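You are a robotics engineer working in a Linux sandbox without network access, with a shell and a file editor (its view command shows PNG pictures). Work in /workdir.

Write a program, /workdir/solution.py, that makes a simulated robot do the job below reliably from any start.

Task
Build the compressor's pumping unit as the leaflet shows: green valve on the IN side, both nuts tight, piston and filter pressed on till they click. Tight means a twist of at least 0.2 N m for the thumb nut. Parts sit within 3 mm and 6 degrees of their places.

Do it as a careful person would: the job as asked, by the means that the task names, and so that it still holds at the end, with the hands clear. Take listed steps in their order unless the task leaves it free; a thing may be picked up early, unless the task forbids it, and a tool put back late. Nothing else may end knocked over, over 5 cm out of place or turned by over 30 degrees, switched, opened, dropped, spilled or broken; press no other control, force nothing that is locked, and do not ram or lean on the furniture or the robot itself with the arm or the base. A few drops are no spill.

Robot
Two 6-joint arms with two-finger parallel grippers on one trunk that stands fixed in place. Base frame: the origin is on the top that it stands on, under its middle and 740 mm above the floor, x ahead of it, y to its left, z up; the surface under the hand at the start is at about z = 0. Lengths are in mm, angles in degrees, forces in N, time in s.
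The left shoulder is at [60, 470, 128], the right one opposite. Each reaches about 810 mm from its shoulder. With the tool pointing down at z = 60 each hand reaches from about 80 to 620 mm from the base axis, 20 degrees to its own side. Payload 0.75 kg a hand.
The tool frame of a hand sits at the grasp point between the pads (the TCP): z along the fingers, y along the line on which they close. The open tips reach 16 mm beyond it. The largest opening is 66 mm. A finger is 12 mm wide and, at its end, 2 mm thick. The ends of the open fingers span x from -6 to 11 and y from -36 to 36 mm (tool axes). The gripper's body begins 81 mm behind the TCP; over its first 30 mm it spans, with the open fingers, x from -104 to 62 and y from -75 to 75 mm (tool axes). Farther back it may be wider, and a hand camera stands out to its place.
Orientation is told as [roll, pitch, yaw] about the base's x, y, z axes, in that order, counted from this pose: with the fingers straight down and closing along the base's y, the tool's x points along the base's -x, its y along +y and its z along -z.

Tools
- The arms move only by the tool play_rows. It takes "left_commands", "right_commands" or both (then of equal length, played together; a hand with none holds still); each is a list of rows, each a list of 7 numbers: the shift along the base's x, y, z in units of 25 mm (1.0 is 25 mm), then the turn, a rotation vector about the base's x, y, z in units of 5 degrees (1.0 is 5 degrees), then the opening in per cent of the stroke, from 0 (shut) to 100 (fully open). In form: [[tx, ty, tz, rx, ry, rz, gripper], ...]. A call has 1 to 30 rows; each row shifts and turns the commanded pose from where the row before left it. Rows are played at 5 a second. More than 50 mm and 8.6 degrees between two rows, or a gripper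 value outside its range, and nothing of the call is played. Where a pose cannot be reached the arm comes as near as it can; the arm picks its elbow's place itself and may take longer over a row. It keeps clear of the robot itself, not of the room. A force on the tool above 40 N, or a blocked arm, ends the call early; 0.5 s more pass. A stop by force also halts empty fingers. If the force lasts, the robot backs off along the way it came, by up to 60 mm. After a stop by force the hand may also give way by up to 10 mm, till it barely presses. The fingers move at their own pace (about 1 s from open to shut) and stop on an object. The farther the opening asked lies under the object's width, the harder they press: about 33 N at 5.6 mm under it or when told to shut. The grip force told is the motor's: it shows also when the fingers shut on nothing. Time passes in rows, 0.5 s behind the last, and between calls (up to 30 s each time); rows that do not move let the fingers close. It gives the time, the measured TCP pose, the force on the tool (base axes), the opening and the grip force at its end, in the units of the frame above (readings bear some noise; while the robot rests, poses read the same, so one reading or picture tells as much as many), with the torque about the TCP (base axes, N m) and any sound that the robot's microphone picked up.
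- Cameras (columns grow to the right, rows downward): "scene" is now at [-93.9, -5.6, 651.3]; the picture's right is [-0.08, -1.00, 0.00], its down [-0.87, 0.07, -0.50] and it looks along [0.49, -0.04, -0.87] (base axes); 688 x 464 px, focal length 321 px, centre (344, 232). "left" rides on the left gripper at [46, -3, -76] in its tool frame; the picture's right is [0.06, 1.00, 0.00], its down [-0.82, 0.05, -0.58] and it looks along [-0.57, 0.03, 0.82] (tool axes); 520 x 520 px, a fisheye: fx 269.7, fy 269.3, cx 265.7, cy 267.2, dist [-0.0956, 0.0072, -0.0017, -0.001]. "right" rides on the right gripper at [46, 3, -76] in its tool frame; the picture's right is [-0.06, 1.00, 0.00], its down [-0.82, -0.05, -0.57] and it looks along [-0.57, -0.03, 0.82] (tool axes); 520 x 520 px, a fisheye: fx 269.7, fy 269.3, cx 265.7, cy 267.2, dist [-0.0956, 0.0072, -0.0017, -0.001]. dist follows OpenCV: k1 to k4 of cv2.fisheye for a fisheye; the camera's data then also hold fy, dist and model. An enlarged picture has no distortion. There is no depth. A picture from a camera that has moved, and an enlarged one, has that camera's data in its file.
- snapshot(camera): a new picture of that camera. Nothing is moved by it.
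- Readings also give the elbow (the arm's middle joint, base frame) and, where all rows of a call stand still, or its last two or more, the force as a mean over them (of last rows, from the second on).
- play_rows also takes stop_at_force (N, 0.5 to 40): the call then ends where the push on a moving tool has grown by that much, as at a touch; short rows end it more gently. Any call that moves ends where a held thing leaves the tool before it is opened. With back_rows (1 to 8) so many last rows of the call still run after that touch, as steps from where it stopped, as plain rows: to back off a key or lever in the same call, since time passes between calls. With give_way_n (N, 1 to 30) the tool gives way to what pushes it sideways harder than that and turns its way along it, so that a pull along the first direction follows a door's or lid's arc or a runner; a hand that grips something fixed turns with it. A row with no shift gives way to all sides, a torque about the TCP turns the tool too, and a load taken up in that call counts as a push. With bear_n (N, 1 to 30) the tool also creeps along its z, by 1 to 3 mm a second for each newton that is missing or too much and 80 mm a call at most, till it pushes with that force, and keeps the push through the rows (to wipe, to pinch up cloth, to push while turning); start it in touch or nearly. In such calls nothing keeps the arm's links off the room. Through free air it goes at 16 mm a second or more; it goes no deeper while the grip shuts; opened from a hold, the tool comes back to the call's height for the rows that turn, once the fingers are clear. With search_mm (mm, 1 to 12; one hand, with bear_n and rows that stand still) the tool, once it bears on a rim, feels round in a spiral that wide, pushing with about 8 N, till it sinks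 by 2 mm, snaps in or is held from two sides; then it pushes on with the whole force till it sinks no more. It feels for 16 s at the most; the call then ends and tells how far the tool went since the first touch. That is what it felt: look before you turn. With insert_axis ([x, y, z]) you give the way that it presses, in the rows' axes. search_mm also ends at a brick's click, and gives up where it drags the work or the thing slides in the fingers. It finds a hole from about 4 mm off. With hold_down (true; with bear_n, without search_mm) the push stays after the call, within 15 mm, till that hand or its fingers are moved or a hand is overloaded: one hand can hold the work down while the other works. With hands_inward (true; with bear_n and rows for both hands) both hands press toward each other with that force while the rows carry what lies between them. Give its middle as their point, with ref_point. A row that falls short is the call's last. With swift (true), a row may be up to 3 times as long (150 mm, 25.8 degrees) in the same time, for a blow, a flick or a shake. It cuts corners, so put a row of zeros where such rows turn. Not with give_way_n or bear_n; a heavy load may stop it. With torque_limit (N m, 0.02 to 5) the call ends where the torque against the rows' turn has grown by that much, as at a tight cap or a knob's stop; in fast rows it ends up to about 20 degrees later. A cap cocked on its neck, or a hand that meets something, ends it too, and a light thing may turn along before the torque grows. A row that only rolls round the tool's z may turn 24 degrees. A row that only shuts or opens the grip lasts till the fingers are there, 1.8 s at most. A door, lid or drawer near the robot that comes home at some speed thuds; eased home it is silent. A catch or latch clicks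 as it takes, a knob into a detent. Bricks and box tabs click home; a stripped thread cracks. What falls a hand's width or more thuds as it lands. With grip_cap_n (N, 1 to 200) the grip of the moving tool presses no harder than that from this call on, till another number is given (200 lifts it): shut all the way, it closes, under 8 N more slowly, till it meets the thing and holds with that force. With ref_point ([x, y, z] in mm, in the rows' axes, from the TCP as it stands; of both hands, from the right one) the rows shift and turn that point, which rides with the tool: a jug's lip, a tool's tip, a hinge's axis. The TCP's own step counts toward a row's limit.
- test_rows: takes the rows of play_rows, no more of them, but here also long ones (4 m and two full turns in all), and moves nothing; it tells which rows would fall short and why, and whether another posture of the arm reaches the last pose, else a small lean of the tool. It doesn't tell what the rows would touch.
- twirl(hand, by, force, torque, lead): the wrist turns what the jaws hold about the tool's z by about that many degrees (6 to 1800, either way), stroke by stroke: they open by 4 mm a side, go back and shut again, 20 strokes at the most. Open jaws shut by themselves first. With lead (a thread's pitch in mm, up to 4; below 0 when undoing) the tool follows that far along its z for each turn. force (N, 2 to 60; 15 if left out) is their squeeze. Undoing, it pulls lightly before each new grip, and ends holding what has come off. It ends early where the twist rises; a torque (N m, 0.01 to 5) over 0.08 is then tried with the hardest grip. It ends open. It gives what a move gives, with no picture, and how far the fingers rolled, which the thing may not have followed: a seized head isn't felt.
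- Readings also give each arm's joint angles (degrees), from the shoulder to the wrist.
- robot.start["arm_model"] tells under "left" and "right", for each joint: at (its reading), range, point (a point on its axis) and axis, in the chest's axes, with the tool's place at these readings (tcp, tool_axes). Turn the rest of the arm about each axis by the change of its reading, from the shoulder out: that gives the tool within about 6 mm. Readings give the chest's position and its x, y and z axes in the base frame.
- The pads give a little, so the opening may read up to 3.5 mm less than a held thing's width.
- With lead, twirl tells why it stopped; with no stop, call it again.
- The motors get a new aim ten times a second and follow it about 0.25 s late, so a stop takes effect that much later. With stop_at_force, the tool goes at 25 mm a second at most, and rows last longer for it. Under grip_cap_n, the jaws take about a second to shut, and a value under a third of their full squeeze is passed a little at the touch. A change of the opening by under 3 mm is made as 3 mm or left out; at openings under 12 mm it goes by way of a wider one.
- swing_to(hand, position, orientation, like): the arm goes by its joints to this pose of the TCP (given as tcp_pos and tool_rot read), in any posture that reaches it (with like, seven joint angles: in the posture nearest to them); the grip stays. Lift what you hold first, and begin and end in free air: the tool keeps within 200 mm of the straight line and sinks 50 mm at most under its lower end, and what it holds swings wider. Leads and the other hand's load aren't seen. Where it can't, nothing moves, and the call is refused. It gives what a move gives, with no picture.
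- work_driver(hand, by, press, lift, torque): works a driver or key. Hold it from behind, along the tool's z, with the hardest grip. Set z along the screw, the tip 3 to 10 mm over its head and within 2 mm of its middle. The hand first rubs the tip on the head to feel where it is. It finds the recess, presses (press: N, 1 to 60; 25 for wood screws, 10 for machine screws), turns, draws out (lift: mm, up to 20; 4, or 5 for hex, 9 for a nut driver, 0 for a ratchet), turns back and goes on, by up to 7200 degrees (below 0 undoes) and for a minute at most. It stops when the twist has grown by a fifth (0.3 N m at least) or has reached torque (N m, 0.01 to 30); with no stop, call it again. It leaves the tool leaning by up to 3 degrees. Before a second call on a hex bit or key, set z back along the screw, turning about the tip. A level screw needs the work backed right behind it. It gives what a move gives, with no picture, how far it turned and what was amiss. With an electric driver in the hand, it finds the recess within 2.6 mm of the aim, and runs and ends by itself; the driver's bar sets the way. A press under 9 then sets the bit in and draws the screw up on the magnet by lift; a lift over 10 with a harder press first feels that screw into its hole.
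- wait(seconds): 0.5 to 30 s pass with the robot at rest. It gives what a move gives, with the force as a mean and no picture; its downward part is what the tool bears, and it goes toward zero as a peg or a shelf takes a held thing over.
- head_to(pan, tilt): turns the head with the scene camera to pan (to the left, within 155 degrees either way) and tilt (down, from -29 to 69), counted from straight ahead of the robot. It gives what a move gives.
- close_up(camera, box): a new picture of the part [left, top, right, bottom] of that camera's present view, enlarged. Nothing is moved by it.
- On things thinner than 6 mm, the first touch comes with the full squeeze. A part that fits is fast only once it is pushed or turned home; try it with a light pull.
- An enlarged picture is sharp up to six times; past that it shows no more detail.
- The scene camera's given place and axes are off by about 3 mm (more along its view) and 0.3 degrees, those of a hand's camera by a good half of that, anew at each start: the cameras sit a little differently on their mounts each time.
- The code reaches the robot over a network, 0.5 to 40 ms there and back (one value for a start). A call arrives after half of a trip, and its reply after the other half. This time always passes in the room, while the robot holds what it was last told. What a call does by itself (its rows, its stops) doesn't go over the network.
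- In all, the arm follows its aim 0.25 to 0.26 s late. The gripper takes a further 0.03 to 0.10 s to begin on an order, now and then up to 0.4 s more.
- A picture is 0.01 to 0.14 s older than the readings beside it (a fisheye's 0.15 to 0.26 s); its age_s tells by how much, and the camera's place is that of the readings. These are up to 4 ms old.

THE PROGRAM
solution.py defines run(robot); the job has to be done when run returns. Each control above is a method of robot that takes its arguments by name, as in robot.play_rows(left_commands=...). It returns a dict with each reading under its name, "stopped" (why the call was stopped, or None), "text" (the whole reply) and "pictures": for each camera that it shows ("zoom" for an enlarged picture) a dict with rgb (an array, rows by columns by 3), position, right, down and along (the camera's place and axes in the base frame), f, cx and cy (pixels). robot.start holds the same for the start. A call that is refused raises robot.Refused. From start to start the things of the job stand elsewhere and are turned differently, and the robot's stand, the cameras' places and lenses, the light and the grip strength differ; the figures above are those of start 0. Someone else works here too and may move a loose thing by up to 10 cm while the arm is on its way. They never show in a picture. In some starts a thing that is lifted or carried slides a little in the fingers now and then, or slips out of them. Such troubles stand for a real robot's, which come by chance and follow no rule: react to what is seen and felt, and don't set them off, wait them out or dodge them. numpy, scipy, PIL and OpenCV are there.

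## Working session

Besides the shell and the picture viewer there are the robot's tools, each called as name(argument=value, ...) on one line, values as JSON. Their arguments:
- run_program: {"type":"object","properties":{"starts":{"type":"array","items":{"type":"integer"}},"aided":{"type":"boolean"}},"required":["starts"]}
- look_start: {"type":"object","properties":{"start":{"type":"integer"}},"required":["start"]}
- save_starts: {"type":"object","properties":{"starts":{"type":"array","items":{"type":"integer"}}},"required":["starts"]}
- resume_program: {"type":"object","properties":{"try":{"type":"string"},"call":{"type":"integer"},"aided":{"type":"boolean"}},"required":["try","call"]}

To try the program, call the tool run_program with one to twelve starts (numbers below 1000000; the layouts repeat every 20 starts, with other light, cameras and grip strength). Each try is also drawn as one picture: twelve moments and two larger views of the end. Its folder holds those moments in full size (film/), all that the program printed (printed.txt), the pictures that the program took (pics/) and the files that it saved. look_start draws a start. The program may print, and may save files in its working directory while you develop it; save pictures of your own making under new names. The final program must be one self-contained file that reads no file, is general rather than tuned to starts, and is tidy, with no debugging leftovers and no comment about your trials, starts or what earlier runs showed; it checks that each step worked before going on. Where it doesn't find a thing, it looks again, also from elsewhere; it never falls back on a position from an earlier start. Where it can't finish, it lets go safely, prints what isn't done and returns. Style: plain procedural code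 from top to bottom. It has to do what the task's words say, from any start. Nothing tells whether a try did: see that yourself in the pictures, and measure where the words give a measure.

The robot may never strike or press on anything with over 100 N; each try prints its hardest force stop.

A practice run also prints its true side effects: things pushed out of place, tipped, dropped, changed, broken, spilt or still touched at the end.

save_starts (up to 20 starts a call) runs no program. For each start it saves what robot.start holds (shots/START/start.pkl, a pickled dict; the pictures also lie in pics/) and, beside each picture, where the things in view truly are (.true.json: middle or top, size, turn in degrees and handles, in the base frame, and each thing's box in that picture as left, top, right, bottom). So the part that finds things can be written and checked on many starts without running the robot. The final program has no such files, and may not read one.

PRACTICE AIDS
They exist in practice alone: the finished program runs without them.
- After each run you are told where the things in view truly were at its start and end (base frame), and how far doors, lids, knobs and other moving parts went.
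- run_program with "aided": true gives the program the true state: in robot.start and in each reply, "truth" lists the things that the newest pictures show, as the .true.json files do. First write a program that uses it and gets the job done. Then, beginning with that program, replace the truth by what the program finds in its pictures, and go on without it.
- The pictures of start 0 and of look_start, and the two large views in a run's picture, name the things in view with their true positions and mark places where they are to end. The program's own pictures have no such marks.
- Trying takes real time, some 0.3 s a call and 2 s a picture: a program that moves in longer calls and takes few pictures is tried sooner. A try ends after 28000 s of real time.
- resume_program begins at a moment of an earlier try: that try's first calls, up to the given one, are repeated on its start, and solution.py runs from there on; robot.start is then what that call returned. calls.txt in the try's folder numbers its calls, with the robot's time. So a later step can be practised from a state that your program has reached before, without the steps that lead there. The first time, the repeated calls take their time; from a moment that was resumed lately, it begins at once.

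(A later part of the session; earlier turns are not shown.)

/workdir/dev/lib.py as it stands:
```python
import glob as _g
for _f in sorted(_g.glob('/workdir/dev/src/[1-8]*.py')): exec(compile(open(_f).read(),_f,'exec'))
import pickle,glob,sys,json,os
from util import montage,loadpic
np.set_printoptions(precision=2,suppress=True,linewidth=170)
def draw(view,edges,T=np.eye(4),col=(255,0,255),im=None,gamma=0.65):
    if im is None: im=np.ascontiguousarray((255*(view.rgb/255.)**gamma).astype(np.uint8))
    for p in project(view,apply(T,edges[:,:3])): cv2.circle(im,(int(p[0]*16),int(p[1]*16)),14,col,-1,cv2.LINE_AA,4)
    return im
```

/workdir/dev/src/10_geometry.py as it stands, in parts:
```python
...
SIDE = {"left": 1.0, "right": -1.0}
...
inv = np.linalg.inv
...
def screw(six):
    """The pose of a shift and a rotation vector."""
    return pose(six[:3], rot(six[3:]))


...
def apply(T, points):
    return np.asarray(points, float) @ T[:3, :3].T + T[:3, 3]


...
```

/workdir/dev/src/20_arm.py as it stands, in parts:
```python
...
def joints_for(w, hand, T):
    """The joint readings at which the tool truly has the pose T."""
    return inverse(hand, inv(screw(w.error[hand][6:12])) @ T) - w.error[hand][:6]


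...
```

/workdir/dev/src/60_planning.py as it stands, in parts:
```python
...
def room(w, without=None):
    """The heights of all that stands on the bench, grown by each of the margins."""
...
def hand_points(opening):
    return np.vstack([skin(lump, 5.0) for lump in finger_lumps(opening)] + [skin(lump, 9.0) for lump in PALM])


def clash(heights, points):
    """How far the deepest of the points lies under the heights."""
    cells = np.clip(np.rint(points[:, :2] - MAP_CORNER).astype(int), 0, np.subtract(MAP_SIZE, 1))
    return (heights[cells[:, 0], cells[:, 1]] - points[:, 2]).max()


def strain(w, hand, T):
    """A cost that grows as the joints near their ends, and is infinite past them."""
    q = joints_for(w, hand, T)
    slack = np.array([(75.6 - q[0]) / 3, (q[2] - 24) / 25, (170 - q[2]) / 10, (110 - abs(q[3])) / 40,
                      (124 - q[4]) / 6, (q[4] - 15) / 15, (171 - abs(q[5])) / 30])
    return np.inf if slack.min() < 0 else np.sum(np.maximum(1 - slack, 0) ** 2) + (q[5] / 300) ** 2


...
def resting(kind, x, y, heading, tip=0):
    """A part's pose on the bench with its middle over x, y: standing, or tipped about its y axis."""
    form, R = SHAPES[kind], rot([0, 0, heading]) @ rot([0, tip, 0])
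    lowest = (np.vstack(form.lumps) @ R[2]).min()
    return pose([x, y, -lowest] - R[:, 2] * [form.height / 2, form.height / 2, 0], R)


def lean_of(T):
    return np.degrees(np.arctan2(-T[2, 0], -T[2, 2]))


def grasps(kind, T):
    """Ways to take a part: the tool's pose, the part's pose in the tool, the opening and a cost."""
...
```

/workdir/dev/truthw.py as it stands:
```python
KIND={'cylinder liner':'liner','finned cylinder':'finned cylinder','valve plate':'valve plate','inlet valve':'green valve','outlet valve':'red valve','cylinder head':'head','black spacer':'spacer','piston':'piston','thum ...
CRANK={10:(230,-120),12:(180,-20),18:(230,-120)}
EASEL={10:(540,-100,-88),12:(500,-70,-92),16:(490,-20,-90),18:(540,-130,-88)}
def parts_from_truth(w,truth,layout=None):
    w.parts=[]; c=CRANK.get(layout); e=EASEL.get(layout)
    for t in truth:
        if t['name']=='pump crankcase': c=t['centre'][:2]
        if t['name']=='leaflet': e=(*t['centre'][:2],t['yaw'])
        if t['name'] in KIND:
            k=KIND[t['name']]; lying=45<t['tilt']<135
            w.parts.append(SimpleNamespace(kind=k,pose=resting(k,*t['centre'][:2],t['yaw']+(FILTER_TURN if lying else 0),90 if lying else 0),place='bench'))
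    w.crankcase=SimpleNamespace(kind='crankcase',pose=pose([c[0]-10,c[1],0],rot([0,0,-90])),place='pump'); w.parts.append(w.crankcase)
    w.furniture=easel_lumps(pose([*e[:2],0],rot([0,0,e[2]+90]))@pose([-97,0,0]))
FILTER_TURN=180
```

```bash
cd /workdir/dev; cat > t3.py <<'EOF'
from lib import *
exec(open('truthw.py').read())
L=pickle.load(open('layouts.pkl','rb'))
w=SimpleNamespace(error={h:np.zeros(18) for h in SIDE}); parts_from_truth(w,L[0],0)
part=[p for p in w.parts if p.kind=='filter'][0]; w.parts=[part,w.crankcase]
H=room(w,part)
lying=resting('filter',300,-200,48,90); up=resting('filter',300,-200,48)
for tool,held,op,c in grasps('filter',lying):
    for goal in (up,up@screw([0,0,0,0,0,180])):
        after=goal@inv(held)
        if max(abs(lean_of(tool)), abs(lean_of(after))) < 61 and c<90: print(round(lean_of(tool)),round(lean_of(after)),op,round(tool[:3,1]@after[:3,1],1),[ (round(strain(w,'right',T),1),round(clash(H[1.5],apply(T,hand_points(op))),1),joints_for(w,'right',T).astype(int)) for T in (tool,after)])
EOF
python3 t3.py | head -30
```

```text
-45 45 48.0 1.0 [(np.float64(0.0), np.float64(-8.2), array([ 48,  43,  75,   0, 106,   0])), (inf, np.float64(-14.5), array([  48,    0,  148, -178,   13,  178]))]
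-45 45 48.0 -1.0 [(np.float64(0.0), np.float64(-8.2), array([ 48,  43,  75,   0, 106,   0])), (inf, np.float64(-14.5), array([  48,   41,   76,    0,  107, -179]))]
-40 50 48.0 1.0 [(np.float64(0.0), np.float64(-8.2), array([ 48,  39,  79,   0, 100,   0])), (inf, np.float64(-14.5), array([  48,    1,  151, -178,   23,  179]))]
-40 50 48.0 -1.0 [(np.float64(0.0), np.float64(-8.2), array([ 48,  39,  79,   0, 100,   0])), (inf, np.float64(-14.5), array([  48,   45,   72,    0,  112, -179]))]
-35 55 48.0 1.0 [(np.float64(0.0), np.float64(-8.3), array([48, 35, 84,  0, 95,  0])), (inf, np.float64(-14.5), array([  48,    3,  154, -178,   33,  179]))]
-35 55 48.0 -1.0 [(np.float64(0.0), np.float64(-8.3), array([48, 35, 84,  0, 95,  0])), (inf, np.float64(-14.5), array([  48,   48,   68,    0,  118, -179]))]
-30 60 48.0 1.0 [(np.float64(0.0), np.float64(-8.3), array([48, 32, 88,  0, 89,  0])), (inf, np.float64(-11.1), array([  48,    7,  156, -179,   44,  179]))]
-30 60 48.0 -1.0 [(np.float64(0.0), np.float64(-8.3), array([48, 32, 88,  0, 89,  0])), (inf, np.float64(-11.1), array([  48,   52,   64,    0,  123, -179]))]
-45 56 62 0.0 [(np.float64(0.0), np.float64(-8.2), array([ 70,  25, 110, -43,  72, -43])), (inf, np.float64(53.0), array([ 83,  39, 135, -99,  89,  85]))]
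-45 56 62 -0.0 [(np.float64(0.0), np.float64(-8.2), array([ 70,  25, 110, -43,  72, -43])), (inf, np.float64(53.0), array([ 31,  63,  65,  41, 133, 121]))]
-40 23 62 0.0 [(np.float64(0.0), np.float64(-8.2), array([ 69,  22, 111, -40,  68, -46])), (inf, np.float64(53.0), array([  82,   39,  138, -105,   89,   88]))]
-40 23 62 -0.0 [(np.float64(0.0), np.float64(-8.2), array([ 69,  22, 111, -40,  68, -46])), (inf, np.float64(115.5), array([ 33,  65,  61,  38, 136, 120]))]
-35 41 62 0.0 [(np.float64(0.0), np.float64(-8.3), array([ 67,  20, 111, -36,  65, -50])), (inf, np.float64(53.0), array([  81,   39,  142, -111,   90,   91]))]
-35 41 62 -0.0 [(np.float64(0.0), np.float64(-8.3), array([ 67,  20, 111, -36,  65, -50])), (inf, np.float64(115.5), array([ 35,  66,  58,  35, 139, 118]))]
-30 55 62 0.0 [(np.float64(0.0), np.float64(-8.3), array([ 64,  18, 112, -32,  62, -54])), (inf, np.float64(53.0), array([  79,   39,  145, -118,   92,   94]))]
-30 55 62 -0.0 [(np.float64(0.0), np.float64(-8.3), array([ 64,  18, 112, -32,  62, -54])), (inf, np.float64(115.5), array([ 37,  68,  54,  32, 142, 116]))]
-25 54 62 -0.0 [(np.float64(0.0), np.float64(-8.5), array([ 62,  16, 113, -28,  59, -58])), (inf, np.float64(53.0), array([  76,   40,  148, -126,   94,   96]))]
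-25 54 62 0.0 [(np.float64(0.0), np.float64(-8.5), array([ 62,  16, 113, -28,  59, -58])), (inf, np.float64(115.5), array([ 38,  69,  51,  28, 145, 114]))]
-20 56 62 0.0 [(np.float64(0.0), np.float64(-8.6), array([ 59,  15, 113, -23,  57, -64])), (inf, np.float64(53.0), array([  73,   40,  150, -134,   98,   98]))]
-20 56 62 -0.0 [(np.float64(0.0), np.float64(-8.6), array([ 59,  15, 113, -23,  57, -64])), (inf, np.float64(95.5), array([ 40,  70,  49,  24, 147, 110]))]
-15 45 62 0.0 [(np.float64(0.1), np.float64(-8.9), array([ 57,  14, 114, -18,  55, -69])), (inf, np.float64(53.0), array([  68,   41,  152, -143,  101,   98]))]
-15 45 62 -0.0 [(np.float64(0.1), np.float64(-8.9), array([ 57,  14, 114, -18,  55, -69])), (inf, np.float64(75.5), array([ 42,  71,  46,  19, 149, 106]))]
30 -60 48.0 -1.0 [(inf, np.float64(-7.7), array([  48,   31,   89,    0,   89, -179])), (np.float64(0.8), np.float64(20.7), array([ 48,  53,  63,   0, 123,   0]))]
30 -60 48.0 1.0 [(inf, np.float64(-7.7), array([  48,   31,   89,    0,   89, -179])), (inf, np.float64(20.7), array([  48,    8,  157, -179,   45,    0]))]
35 -55 48.0 -1.0 [(inf, np.float64(-7.5), array([  48,   34,   85,    0,   94, -179])), (np.float64(0.0), np.float64(7.7), array([ 48,  49,  67,   0, 118,   0]))]
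35 -55 48.0 1.0 [(inf, np.float64(-7.5), array([  48,   34,   85,    0,   94, -179])), (inf, np.float64(7.7), array([  48,    4,  155, -178,   34,    0]))]
40 -50 48.0 -1.0 [(inf, np.float64(-7.4), array([  48,   38,   80,    0,  100, -179])), (np.float64(0.0), np.float64(-5.5), array([ 48,  46,  71,   0, 112,   0]))]
40 -50 48.0 1.0 [(inf, np.float64(-7.4), array([  48,   38,   80,    0,  100, -179])), (inf, np.float64(-5.5), array([  48,    1,  152, -178,   24,    0]))]
45 -45 48.0 -1.0 [(inf, np.float64(-7.3), array([  48,   42,   76,    0,  106, -179])), (np.float64(0.0), np.float64(-15.4), array([ 48,  42,  75,   0, 107,   0]))]
45 -45 48.0 1.0 [(inf, np.float64(-7.3), array([  48,   42,   76,    0,  106, -179])), (inf, np.float64(-15.4), array([  48,    0,  149, -178,   14,   -1]))]Exception ignored on flushing sys.stdout:
BrokenPipeError: [Errno 32] Broken pipe
```

```bash
cd /workdir; ls dev dev/src; wc -l dev/src/*
```

```text
dev:
an11.py
an9.py
an9b.py
an9c.py
an9d.py
an9e.py
base0.py
build.sh
bundle.py
exp1.py
exp10.py
exp11.py
exp12.py
exp13.py
exp14.py
exp15.py
exp16.py
exp2.py
exp3.py
exp4.py
exp5.py
exp6.py
exp7.py
exp8.py
exp9.py
fitkin.py
fitkin2.py
gen.py
harness.py
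layouts.pkl
lib.py
meas.py
sol_exp3.py
src
steps.py
t1.py
t2.py
t3.py
tex.py
tplan.py
truthw.py
util.py

dev/src:
10_geometry.py
20_arm.py
30_cameras.py
40_shapes.py
50_edges.py
55_calibrate.py
60_planning.py
70_handling.py
   92 dev/src/10_geometry.py
  112 dev/src/20_arm.py
  228 dev/src/30_cameras.py
  122 dev/src/40_shapes.py
   87 dev/src/50_edges.py
   54 dev/src/55_calibrate.py
  221 dev/src/60_planning.py
  229 dev/src/70_handling.py
 1145 total
```

```bash
cd /workdir/dev/src; cat 10_geometry.py 20_arm.py
```

```text
from functools import cache
from types import SimpleNamespace

import cv2
import numpy as np
from scipy.ndimage import gaussian_filter1d
from scipy.optimize import least_squares
from scipy.spatial import ConvexHull
from scipy.spatial.transform import Rotation

# ---------------------------------------------------------------- poses and kinematics
# Lengths are in mm, angles in degrees; a pose is a 4 x 4 matrix.

SIDE = {"left": 1.0, "right": -1.0}
DOWN = np.diag([-1.0, 1.0, -1.0])
UP = np.array([0.0, 0.0, 1.0])
ELBOW_OFFSET, LINK, WRIST_TO_TCP = 59.55, 300.0, 199.7
inv = np.linalg.inv
norm = np.linalg.norm


def rot(vector):
    return cv2.Rodrigues(np.radians(np.asarray(vector, float)))[0]


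def rotvec(matrix):
    return np.degrees(Rotation.from_matrix(matrix).as_rotvec())


def pose(position=(0, 0, 0), matrix=np.eye(3)):
    T = np.eye(4)
    T[:3, :3], T[:3, 3] = matrix, position
    return T


def screw(six):
    """The pose of a shift and a rotation vector."""
    return pose(six[:3], rot(six[3:]))


def shifted(T, by):
    return pose(T[:3, 3] + by, T[:3, :3])


def apply(T, points):
    return np.asarray(points, float) @ T[:3, :3].T + T[:3, 3]


def unit(v):
    return v / (norm(v, axis=-1, keepdims=True) + 1e-12)


def angle_between(a, b):
    return np.degrees(np.arctan2(norm(np.cross(a, b)), np.dot(a, b)))


def shoulder(hand):
    return np.array([60.0, 470.0 * SIDE[hand], 128.0])


def forward(hand, q):
    """The tool's pose at six joint angles."""
    s = SIDE[hand]
    R = rot([0, 0, -s * q[0]]) @ rot([0, q[1], 0])
    p = shoulder(hand) + R @ [ELBOW_OFFSET, 0, LINK]
    R = R @ rot([0, q[2], 0])
    p = p + R @ [0, 0, LINK]
    R = R @ rot([0, 0, -s * q[3]]) @ rot([0, q[4], 0]) @ rot([0, 0, -s * q[5]])
    return pose(p + R @ [0, 0, WRIST_TO_TCP], R)


def inverse(hand, T):
    """The elbow-up joint angles for a tool pose; out of reach, those of the stretched arm."""
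    s = SIDE[hand]
    wrist = T[:3, 3] - WRIST_TO_TCP * T[:3, 2] - shoulder(hand)
    upper, d = np.hypot(ELBOW_OFFSET, LINK), norm(wrist)
    azimuth = np.degrees(np.arctan2(wrist[1], wrist[0]))
    slope = np.degrees(np.arctan2(np.hypot(*wrist[:2]), wrist[2]))
    a = np.degrees(np.arccos(min(1, (upper ** 2 + d * d - LINK ** 2) / (2 * upper * d))))
    b = np.degrees(np.arccos(min(1, (LINK ** 2 + d * d - upper ** 2) / (2 * LINK * d))))
    q2 = slope - a - np.degrees(np.arctan2(ELBOW_OFFSET, LINK))
    M = (rot([0, 0, azimuth]) @ rot([0, slope + b, 0])).T @ T[:3, :3]
    q4, q5, q6 = np.degrees([np.arctan2(M[1, 2], M[0, 2]), np.arccos(np.clip(M[2, 2], -1, 1)),
                             np.arctan2(M[2, 1], -M[2, 0])])
    return np.array([-s * azimuth, q2, slope + b - q2, -s * q4, q5, -s * q6])


def tool_pose(position, yaw, lean=0.0):
    """Fingers down, turned by yaw, their tips leaning away from the camera's side by lean."""
    return pose(position, rot([0, 0, yaw]) @ rot([0, -lean, 0]) @ DOWN)


# ---------------------------------------------------------------- arms
# The readings come from the motors. w.error[hand] holds what makes them true: six joint
# offsets, the pose of the arm's foot, and the pose of the camera on its mount.

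STROKE = 66.0


def call(w, name, **arguments):
    """Calls the robot and keeps the newest readings."""
    reply = getattr(w.robot, name)(**arguments)
    if "left_tcp_pos" in reply:
        w.now = reply
    return reply


def read_pose(w, hand):
    turn = Rotation.from_euler("xyz", w.now[hand + "_tool_rot"], degrees=True).as_matrix()
    return pose(w.now[hand + "_tcp_pos"], turn @ DOWN)


def read_joints(w, hand):
    return np.delete(np.array(w.now[hand + "_joint angles"], float), 2)


def correction(hand, q, error):
    """What carries a pose that was read at the joint angles q into the true one."""
    return screw(error[6:12]) @ forward(hand, q + error[:6]) @ inv(forward(hand, q))


def true_pose(w, hand):
    return correction(hand, read_joints(w, hand), w.error[hand]) @ read_pose(w, hand)


def joints_for(w, hand, T):
    """The joint readings at which the tool truly has the pose T."""
    return inverse(hand, inv(screw(w.error[hand][6:12])) @ T) - w.error[hand][:6]


def wrist_of(hand, T):
    return T[:3, 3] - WRIST_TO_TCP * T[:3, 2] - shoulder(hand)


def route(hand, start, goal, step=30.0, turn=7.5):
    """Poses from start to goal, the wrist on an arc round the shoulder, each within a step and a turn of the last."""
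    qa, qb = inverse(hand, start), inverse(hand, goal)
    polar = np.array([[np.hypot(x, y), np.arctan2(y, x), T[2, 3]]
                      for T in (start, goal) for x, y, _ in [wrist_of(hand, T)]])

    def at(t):
        r, azimuth, z = polar[0] + t * (polar[1] - polar[0])
        R = forward(hand, qa + t * (qb - qa))[:3, :3]
        x, y, _ = shoulder(hand) + [r * np.cos(azimuth), r * np.sin(azimuth), 0] + WRIST_TO_TCP * R[:, 2]
        return pose([x, y, z], R)

    probe = [at(t) for t in np.linspace(0, 1, 9)]
    rate = max(max(norm(B[:3, 3] - A[:3, 3]) / step, norm(rotvec(B[:3, :3] @ A[:3, :3].T)) / turn)
               for A, B in zip(probe, probe[1:]))
    rows = max(1, int(np.ceil(8 * rate - 0.01)))
    return [at(k / rows) for k in range(1, rows)] + [goal]


def rows_of(w, hand, path):
    """The rows that step from each pose of a path to the next."""
    return [[*map(float, np.r_[(B[:3, 3] - A[:3, 3]) / 25, rotvec(B[:3, :3] @ A[:3, :3].T) / 5]),
             100.0 * w.opening[hand] / STROKE] for A, B in zip(path, path[1:])]


def play(w, hand, rows, **options):
    """Plays any number of rows, halving those that are too long. Returns the last reply."""
    longest = 3 if options.get("swift") else 1
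    halves = [int(max(norm(row[:3]) / 1.95, norm(row[3:6]) / 1.7) / longest) + 1 for row in rows]
    rows = [[value / n for value in row[:6]] + row[6:] for row, n in zip(rows, halves) for _ in range(n)]
    for first in range(0, len(rows), 30):
        reply = call(w, "play_rows", **{hand + "_commands": rows[first:first + 30]}, **options)
        if reply["stopped"]:
            break
    return reply


def stand_still(w, hand, rows, **options):
    return play(w, hand, rows_of(w, hand, [np.eye(4)] * (rows + 1)), **options)


def friction_lag(hand, q):
    """How far each moving joint trails its command."""
    return np.array([0.15, 0.06 + norm(wrist_of(hand, forward(hand, q))[:2]) / 645, 0.42, 0.12, 0.22, 0.17])


def move(w, hand, *goals, step=30.0, rest=1, **options):
    """Moves the tool through true poses. Each joint's command leads by its lag, the way that it turns."""
    poses = [read_pose(w, hand)]
    for goal in goals:
        poses += route(hand, poses[-1], forward(hand, joints_for(w, hand, goal)), step,
                       25.0 if options.get("swift") else 7.5)
    path, before = [], inverse(hand, poses[0])
    for T in poses:
        q = inverse(hand, T)
        w.turning[hand], before = np.clip(w.turning[hand] + (q - before) / 0.08, -1, 1), q
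        path.append(forward(hand, q + w.turning[hand] * friction_lag(hand, q)) @ inv(forward(hand, q)) @ T)
    return play(w, hand, rows_of(w, hand, path + path[-1:] * rest), **options)


def nudge(w, hand, shift, **options):
    """Shifts the command, whatever the tool leans on."""
    return move(w, hand, shifted(true_pose(w, hand), shift), **options)


def set_opening(w, hand, width, **options):
    w.opening[hand] = float(np.clip(width, 0, STROKE))
    return stand_still(w, hand, 1, **options)
```

```bash
cd /workdir/dev/src; cat 30_cameras.py 40_shapes.py
```

```text
# ---------------------------------------------------------------- cameras

MAP_CORNER, MAP_SIZE = np.array([-130, -620]), (740, 1240)


def view_of(w, camera, picture):
    """A picture with its camera's true pose."""
    u, _, v = np.linalg.svd(np.column_stack([picture[k] for k in ("right", "down", "along")]))
    given = pose(picture["position"], u @ v)
    view = SimpleNamespace(rgb=picture["rgb"], given=given, pose=given, dist=picture.get("dist"),
                           focal=np.array([picture["f"], picture.get("fy", picture["f"])]),
                           centre=np.array([picture["cx"], picture["cy"]]) - 0.5, hand=None)
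    if camera in SIDE:
        view.hand, view.joints, view.opening = camera, read_joints(w, camera), w.now[camera + "_opening"]
        w.camera_on_tool.setdefault(camera, inv(read_pose(w, camera)) @ given)
        view.read_tool = given @ inv(w.camera_on_tool[camera])
        set_true_pose(w, view)
    else:
        view.pose = tweaked(given, w.error["scene"])
    return view


def set_true_pose(w, view):
    error = w.error[view.hand]
    fix = correction(view.hand, view.joints, error)
    view.pose, view.tool = fix @ view.given @ screw(error[12:]), fix @ view.read_tool


def project(view, points):
    p = (np.asarray(points, float) - view.pose[:3, 3]) @ view.pose[:3, :3]
    if view.dist is None:
        return view.centre + view.focal * p[..., :2] / np.maximum(p[..., 2:], 1e-3)
    r = norm(p[..., :2], axis=-1, keepdims=True) + 1e-9
    theta = np.arctan2(r, p[..., 2:])
    bent = theta * np.polyval([*view.dist[::-1], 1], np.minimum(theta, 1.3) ** 2)
    return view.centre + view.focal * p[..., :2] * bent / r


def in_picture(view, pixels, margin=2):
    height, width = view.rgb.shape[:2]
    inside = np.all((pixels >= margin) & (pixels <= np.array([width, height]) - 1 - margin), axis=-1)
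    if view.dist is not None:
        inside &= norm(pixels - view.centre, axis=-1) < 252 - margin
    return inside


def snapshot(w, camera):
    w.wide[camera] = view_of(w, camera, call(w, "snapshot", camera=camera)["pictures"][camera])
    return w.wide[camera]


def wide_view(w, camera):
    """The camera's whole view as it stands now, without a new picture."""
    view = SimpleNamespace(**vars(w.wide[camera]))
    if camera in SIDE:
        view.pose = true_pose(w, camera) @ w.camera_on_tool[camera] @ screw(w.error[camera][12:])
    return view


def close_up(w, camera, points, margin=0.0):
    """An enlarged picture that takes in these points and a margin of pixels round them."""
    view = wide_view(w, camera)
    pixels, size = project(view, points), np.array(view.rgb.shape[1::-1])
    if camera in SIDE:
        offset = pixels - view.centre
        pixels = view.centre + unit(offset) * np.minimum(norm(offset, axis=1, keepdims=True), 200)
    low = np.clip(pixels.min(0) - margin, 0, size - 20)
    high = np.clip(pixels.max(0) + margin, low + 20, size)
    reply = call(w, "close_up", camera=camera, box=[int(v) for v in (*low, *high)])
    return view_of(w, camera, reply["pictures"]["zoom"])


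def flatten(views):
    """Lays pictures from one place onto the bench, a pixel for each mm; rows run along x."""
    x, y = np.meshgrid(*(MAP_CORNER[k] + np.arange(MAP_SIZE[k]) for k in (0, 1)), indexing="ij")
    grid = np.dstack([x, y, 0 * x])
    rgb, seen = np.zeros((*MAP_SIZE, 3), np.uint8), np.zeros(MAP_SIZE, bool)
    for view in views:
        pixels = project(view, grid).astype(np.float32)
        inside = in_picture(view, pixels)
        rgb[inside] = cv2.remap(view.rgb, pixels, None, cv2.INTER_LINEAR)[inside]
        seen |= inside
    eye = views[0].pose[:3, 3]
    if views[0].hand:
        seen &= np.hypot(x - eye[0], y - eye[1]) < 1.3 * eye[2]
    return SimpleNamespace(rgb=rgb, seen=seen, eye=eye)


def bench_tiles(w):
    """The head camera's whole view and enlarged tiles that cover the bench."""
    view = snapshot(w, "scene")
    outline = project(view, [[x, y, 0] for x in (-70, 570) for y in (-520, 520)])
    size = np.array(view.rgb.shape[1::-1])
    low, high = np.maximum(outline.min(0), 0), np.minimum(outline.max(0), size)
    tile = (high - low) / [3, 2]
    tiles = [view]
    for cell in np.ndindex(3, 2):
        box = [*np.maximum(low + tile * cell - 3, 0), *np.minimum(low + tile * cell + tile + 3, size)]
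        reply = call(w, "close_up", camera="scene", box=[int(v) for v in box])
        tiles.append(view_of(w, "scene", reply["pictures"]["zoom"]))
    return tiles


# ---------------------------------------------------------------- calibration on the wood's grain

ERROR_SPREAD = np.array([2, 0.7, 0.7, 3, 2, 3] + [4, 4, 4, 0.4, 0.4, 0.5] + [1.5, 1.5, 3, 0.2, 0.2, 0.2])


def blur(image, sigma):
    return cv2.GaussianBlur(image, (0, 0), sigma)


def tones(rgb):
    """Log brightness, redness against blue, and greenness against both."""
    r, g, b = np.moveaxis(np.log(rgb.astype(np.float32) + 4), -1, 0)
    return np.dstack([(r + g + b) / 3, r - b, g - (r + b) / 2])


def wood_tone(tone, seen):
    light = seen & (tone[..., 0] > np.median(tone[seen, 0]) - 0.5)
    return np.median(tone[light], axis=0)


def grain(flat):
    """The fine pattern of the bare wood in a flattened picture, and where that wood is."""
    tone = tones(flat.rgb)
    off = blur(tone, 1.5) - wood_tone(tone, flat.seen)
    wood = flat.seen & (off[..., 0] > -0.8) & (abs(off[..., 1]) < 0.2) & (abs(off[..., 2]) < 0.08)
    wood = cv2.erode(wood.astype(np.uint8), np.ones((7, 7))).astype(np.float32)
    fine, coarse = (blur(tone[..., 0] * wood, s) / (blur(wood, s) + 1e-3) for s in (1.5, 6))
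    return np.clip(fine - coarse, -0.08, 0.08) * wood, wood


def grain_matches(w, view, reach):
    """Pairs of bench points: where a patch seems to lie in the view, and where it lies on the map."""
    (pattern, wood), (known, known_wood) = grain(flatten([view])), w.grain
    half, pairs = 28, []
    for i in range(half + reach, MAP_SIZE[0] - half - reach, 20):
        for j in range(half + reach, MAP_SIZE[1] - half - reach, 20):
            patch = np.s_[i - half:i + half + 1, j - half:j + half + 1]
            if wood[patch].mean() < 0.6 or known_wood[patch].mean() < 0.6:
                continue
            area = known[i - half - reach:i + half + reach + 1, j - half - reach:j + half + reach + 1]
            score = cv2.matchTemplate(area, pattern[patch], cv2.TM_CCOEFF_NORMED)
            a, b = np.unravel_index(score.argmax(), score.shape)
            if score[a, b] > 0.4 and 0 < min(a, b) and max(a, b) < 2 * reach:
                shift = [a + peak_offset(*score[a - 1:a + 2, b]), b + peak_offset(*score[a, b - 1:b + 2])]
                pairs.append([[i, j], np.add([i, j], shift) - reach])
    return np.array(pairs, float).reshape(-1, 2, 2) + MAP_CORNER


def peak_offset(before, at, after):
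    return 0.5 * (before - after) / np.minimum(before - 2 * at + after, -1e-9)


def bench_points(eye, points, tweak):
    """Where the rays from an eye to points on the bench land after a tweak of its pose."""
    rays, origin = (points - eye) @ rot(tweak[3:]).T, eye + tweak[:3]
    return (origin - rays * origin[2] / rays[:, 2:])[:, :2]


def tweaked(T, tweak):
    return pose(T[:3, 3] + tweak[:3], rot(tweak[3:]) @ T[:3, :3])


def locate_camera(w, view, reaches):
    """A sighting: a hand camera's pose by the grain, and how it hangs on the head camera's. Or None."""
    moved = SimpleNamespace(**vars(view))
    for reach in reaches:
        pairs = grain_matches(w, moved, reach)
        if len(pairs) < 15:
            return None
        eye, points = moved.pose[:3, 3], np.column_stack([pairs[:, 0], np.zeros(len(pairs))])

        def misses(tweak):
            return ((bench_points(eye, points, tweak) - pairs[:, 1]) * [1, 0.5]).ravel()

        fit = least_squares(misses, np.zeros(6), loss="soft_l1")
        fit = least_squares(misses, fit.x, loss="cauchy", f_scale=1.0 if reach > 10 else 0.3)
        moved.pose = tweaked(moved.pose, fit.x)
    if np.median(abs(fit.fun)) > 0.4:
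        return None
    own, head = (np.column_stack([(bench_points(e, points, 0.01 * k) - points[:, :2]).ravel() for k in np.eye(6)])
                 for e in (eye, w.wide["scene"].pose[:3, 3]))
    return SimpleNamespace(view=view, found=moved.pose, by_head=np.linalg.lstsq(own, head)[0])


def error_misses(w, hand, error, head_tweak=np.zeros(6), newest=1.0):
    """How badly a set of errors explains an arm's sightings, in standard deviations."""
    out = [error / ERROR_SPREAD]
    for sighting in w.sightings[hand]:
        T = correction(hand, sighting.view.joints, error) @ sighting.view.given @ screw(error[12:])
        miss = np.r_[T[:3, 3] - sighting.found[:3, 3], rotvec(T[:3, :3] @ sighting.found[:3, :3].T)]
        weight = newest if sighting is w.sightings[hand][-1] else 1.0
        out.append(weight * (miss - sighting.by_head @ head_tweak) / np.repeat([0.35, 0.08], 3))
    if hand in w.mount:
        out.append((error[12:15] - w.mount[hand]) / 0.02)
    return np.concatenate(out)


def sight(w, hand):
    """Takes a wide picture, improves the arm's calibration by it, and returns it."""
    view = snapshot(w, hand)
    sighting = locate_camera(w, view, (36, 6, 3) if len(w.sightings[hand]) < 4 else (8, 3))
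    if sighting:
        w.sightings[hand].append(sighting)
        w.error[hand] = least_squares(lambda error: error_misses(w, hand, error, newest=2.0), w.error[hand],
                                      loss="soft_l1", f_scale=3, max_nfev=8).x
        set_true_pose(w, view)
    return view


def fit_head_camera(w, tiles):
    """Fits the head camera's own error together with both arms', and redraws the map."""
    def misses(x):
        return np.r_[error_misses(w, "left", x[:18], x[36:]), error_misses(w, "right", x[18:36], x[36:]),
                     x[36:] / np.repeat([3.0, 0.3], 3)]

    x = least_squares(misses, np.r_[w.error["left"], w.error["right"], np.zeros(6)], loss="soft_l1",
                      f_scale=3, max_nfev=10).x
    w.error.update(left=x[:18], right=x[18:36], scene=x[36:])
    for sighting in w.sightings["left"] + w.sightings["right"]:
        sighting.found = tweaked(sighting.found, sighting.by_head @ x[36:])
    for tile in tiles:
        tile.pose = tweaked(tile.given, x[36:])
    w.grain = grain(flatten(tiles))


# ---------------------------------------------------------------- shapes
# A part's frame stands at the middle of its foot, z up, x along its length. A shape has convex
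# lumps (as corners and as planes), rims (edges that show in pictures) and round walls.

STUD_X, STUD_TOP, DECK, ROD_TOP, POCKET_X = 34.0, 162.0, 66.0, 86.6, 11.5
BLOCK, PITCH, NUT_TRAVEL = (35.0, 17.0), 1.0, 6.5


def contour(radius, z, x=0.0, straight=(0.0, 0.0), corners=48):
    """A closed polygon: a circle, or a rectangle with round corners."""
    a = (np.arange(corners + 1) + 0.5) * 2 * np.pi / corners
    ring = np.column_stack([np.cos(a), np.sin(a)])
    return np.column_stack([radius * ring + np.sign(ring) * straight + [x, 0], np.full(len(a), z)])


def trace(polygon, count=None):
    """Evenly spaced points along a polygon, each followed by its direction."""
    along = np.r_[0, np.cumsum(norm(np.diff(polygon, axis=0), axis=1))]
    count = count or int(np.clip(along[-1] / 1.5, 16, 90))
    marks = (np.arange(count) + 0.5) / count * along[-1]
    before, at, after = (np.column_stack([np.interp(marks + d, along, c) for c in np.transpose(polygon)])
                         for d in (-0.3, 0, 0.3))
    return np.hstack([at, unit(after - before)])


def rim(radius, z, x=0.0, straight=(0.0, 0.0)):
    return trace(contour(radius, z, x, straight))


def pair(radius, z, x=STUD_X):
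    return np.vstack([rim(radius, z, -x), rim(radius, z, x)])


def prism(radius, low, high, x=0.0, straight=(0.0, 0.0)):
    return np.vstack([contour(radius, z, x, straight, 20) for z in (low, high)])


def box(xs, ys, zs):
    return np.array([[x, y, z] for z in zs for x in xs for y in ys], float)


def hull(corners):
    """The planes of a convex lump, as rows of outward normal and offset."""
    return np.unique(ConvexHull(corners).equations.round(5), axis=0)


def shape(height, width, grip, lumps, rims, walls=(), length=None):
    """grip is the height at which the fingers take the part."""
    return SimpleNamespace(height=height, width=width, length=length or width, round=length is None, grip=grip,
                           lumps=lumps, solids=[hull(lump) for lump in lumps], rims=np.vstack(rims), walls=walls)


def cylinder(radius, height, grip, rims):
    return shape(height, 2 * radius, grip, [prism(radius, 0, height)], rims + [rim(radius, 0.8)],
                 [(radius, 1, height - 1.5, 0)])


def block(height, grip, rims, lumps=(), walls=()):
    return shape(height, 52.0, grip, [prism(9, 0, height, straight=BLOCK), *lumps],
                 rims + [rim(9, 0.6, straight=BLOCK)], walls, length=88.0)


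VALVE = cylinder(8, 20, 14, [rim(2, 20), rim(5.5, 20), rim(7, 20), rim(8, 19)])
SHAPES = {
    "crankcase": shape(DECK, 100.0, 0,
                       [prism(9, 0, 7, straight=(64, 41)), prism(16, 0, DECK, straight=(42, 20)),
                        prism(5, 50, ROD_TOP), prism(3, 50, STUD_TOP, -STUD_X), prism(3, 50, STUD_TOP, STUD_X),
                        box((-15, 15), (30, 70), (18, 50))],
                       [rim(15.7, DECK, straight=(42, 20)), rim(19.4, DECK), rim(3.2, ROD_TOP), pair(2.0, STUD_TOP),
                        rim(9, 6.6, straight=(64, 41))],
                       [(5, DECK, ROD_TOP - 3, 0), (3, DECK, STUD_TOP - 2, -STUD_X), (3, DECK, STUD_TOP - 2, STUD_X)],
                       length=146.0),
    "piston": cylinder(15.65, 28, 16, [rim(14.1, 28)] + [rim(15.65, z) for z in (26.5, 23.3, 21.85, 19.3, 17.85)]),
    "liner": cylinder(19, 50, 36, [rim(16, 48.8), rim(17.1, 50), rim(18, 50), rim(19, 49)]),
    "finned cylinder": block(46, 30, [rim(8.5, 46, straight=BLOCK), rim(20.8, 46), rim(19.5, 44.7), pair(5.1, 46),
                                      pair(3.6, 44.5)]),
    "valve plate": block(10, 5, [rim(8.4, 10, straight=BLOCK), pair(9.2, 10, POCKET_X), pair(4.6, 10)]),
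    "green valve": VALVE,
    "red valve": VALVE,
    "head": block(24, 12, [rim(7, 24, straight=BLOCK), rim(9, 22, straight=BLOCK), pair(4.7, 24), pair(3.6, 23),
                           rim(3.4, 36), rim(4.8, 36), rim(6, 24.1)], [prism(6, 20, 36)], [(6, 24, 34, 0)]),
    "spacer": cylinder(8, 8, 4, [rim(4.55, 8), rim(7.4, 8), rim(8, 7.4)]),
    "nut": cylinder(13, 13, 6, [rim(3.3, 12), rim(4.4, 13), rim(12.4, 13), rim(13, 12.4)]),
    "filter": shape(44, 30.0, 26, [prism(15, 0, 41), prism(13, 36, 44)],
                    [rim(7.7, 0), rim(15, 0.8), rim(15, 14), rim(15.5, 36), rim(13.1, 44)],
                    [(15, 1, 14, 0), (14.8, 14, 36, 0), (15.5, 36, 41, 0)]),
}

# A finger's cross-sections in the tool's frame: z, x from and to, and y from and to beyond the opening.
FINGER = [(16.0, -1.8, 8.1, 0.0, 2.15), (-38.0, -21.2, 21.1, 5.4, 19.4), (-54.0, -26.0, 30.0, 6.0, 27.0),
          (-81.0, -26.0, 31.0, 4.0, 27.0)]
PALM = [box((-28, 34), (-75, 75), (-80, -112)), box((-108, -28), (-24, 24), (-95, -140)),
        box((34, 63), (-14, 14), (-72, -100)), box((-36, 36), (-36, 36), (-112, -240))]


def finger_corners(section, opening, side):
    z, *span = section
    return box(span[:2], side * (opening / 2 + np.array(span[2:])), [z])


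def finger_lumps(opening):
    return [np.vstack([finger_corners(a, opening, side), finger_corners(b, opening, side)])
            for side in (-1, 1) for a, b in zip(FINGER, FINGER[1:])]


def placed_solids(solids, T):
    return [planes @ inv(T) for planes in solids]


def hidden(points, eye, solids, grow):
    """Which points the solids, grown by so much, hide from the eye."""
    out = np.zeros(len(points), bool)
    for planes in solids:
        here = points @ planes[:, :3].T + planes[:, 3] - grow
        there = planes[:, :3] @ eye + planes[:, 3] - grow
        t = here / (here - there + 1e-12)
        enter = np.where(here > 0, np.where(there > 0, 2.0, t), 0.0).max(1)
        leave = np.where((here <= 0) & (there > 0), t, 1.0).min(1)
        out |= (leave - enter) * norm(eye - points, axis=1) > (3.0 if grow < 0 else 0.0)
    return out
```

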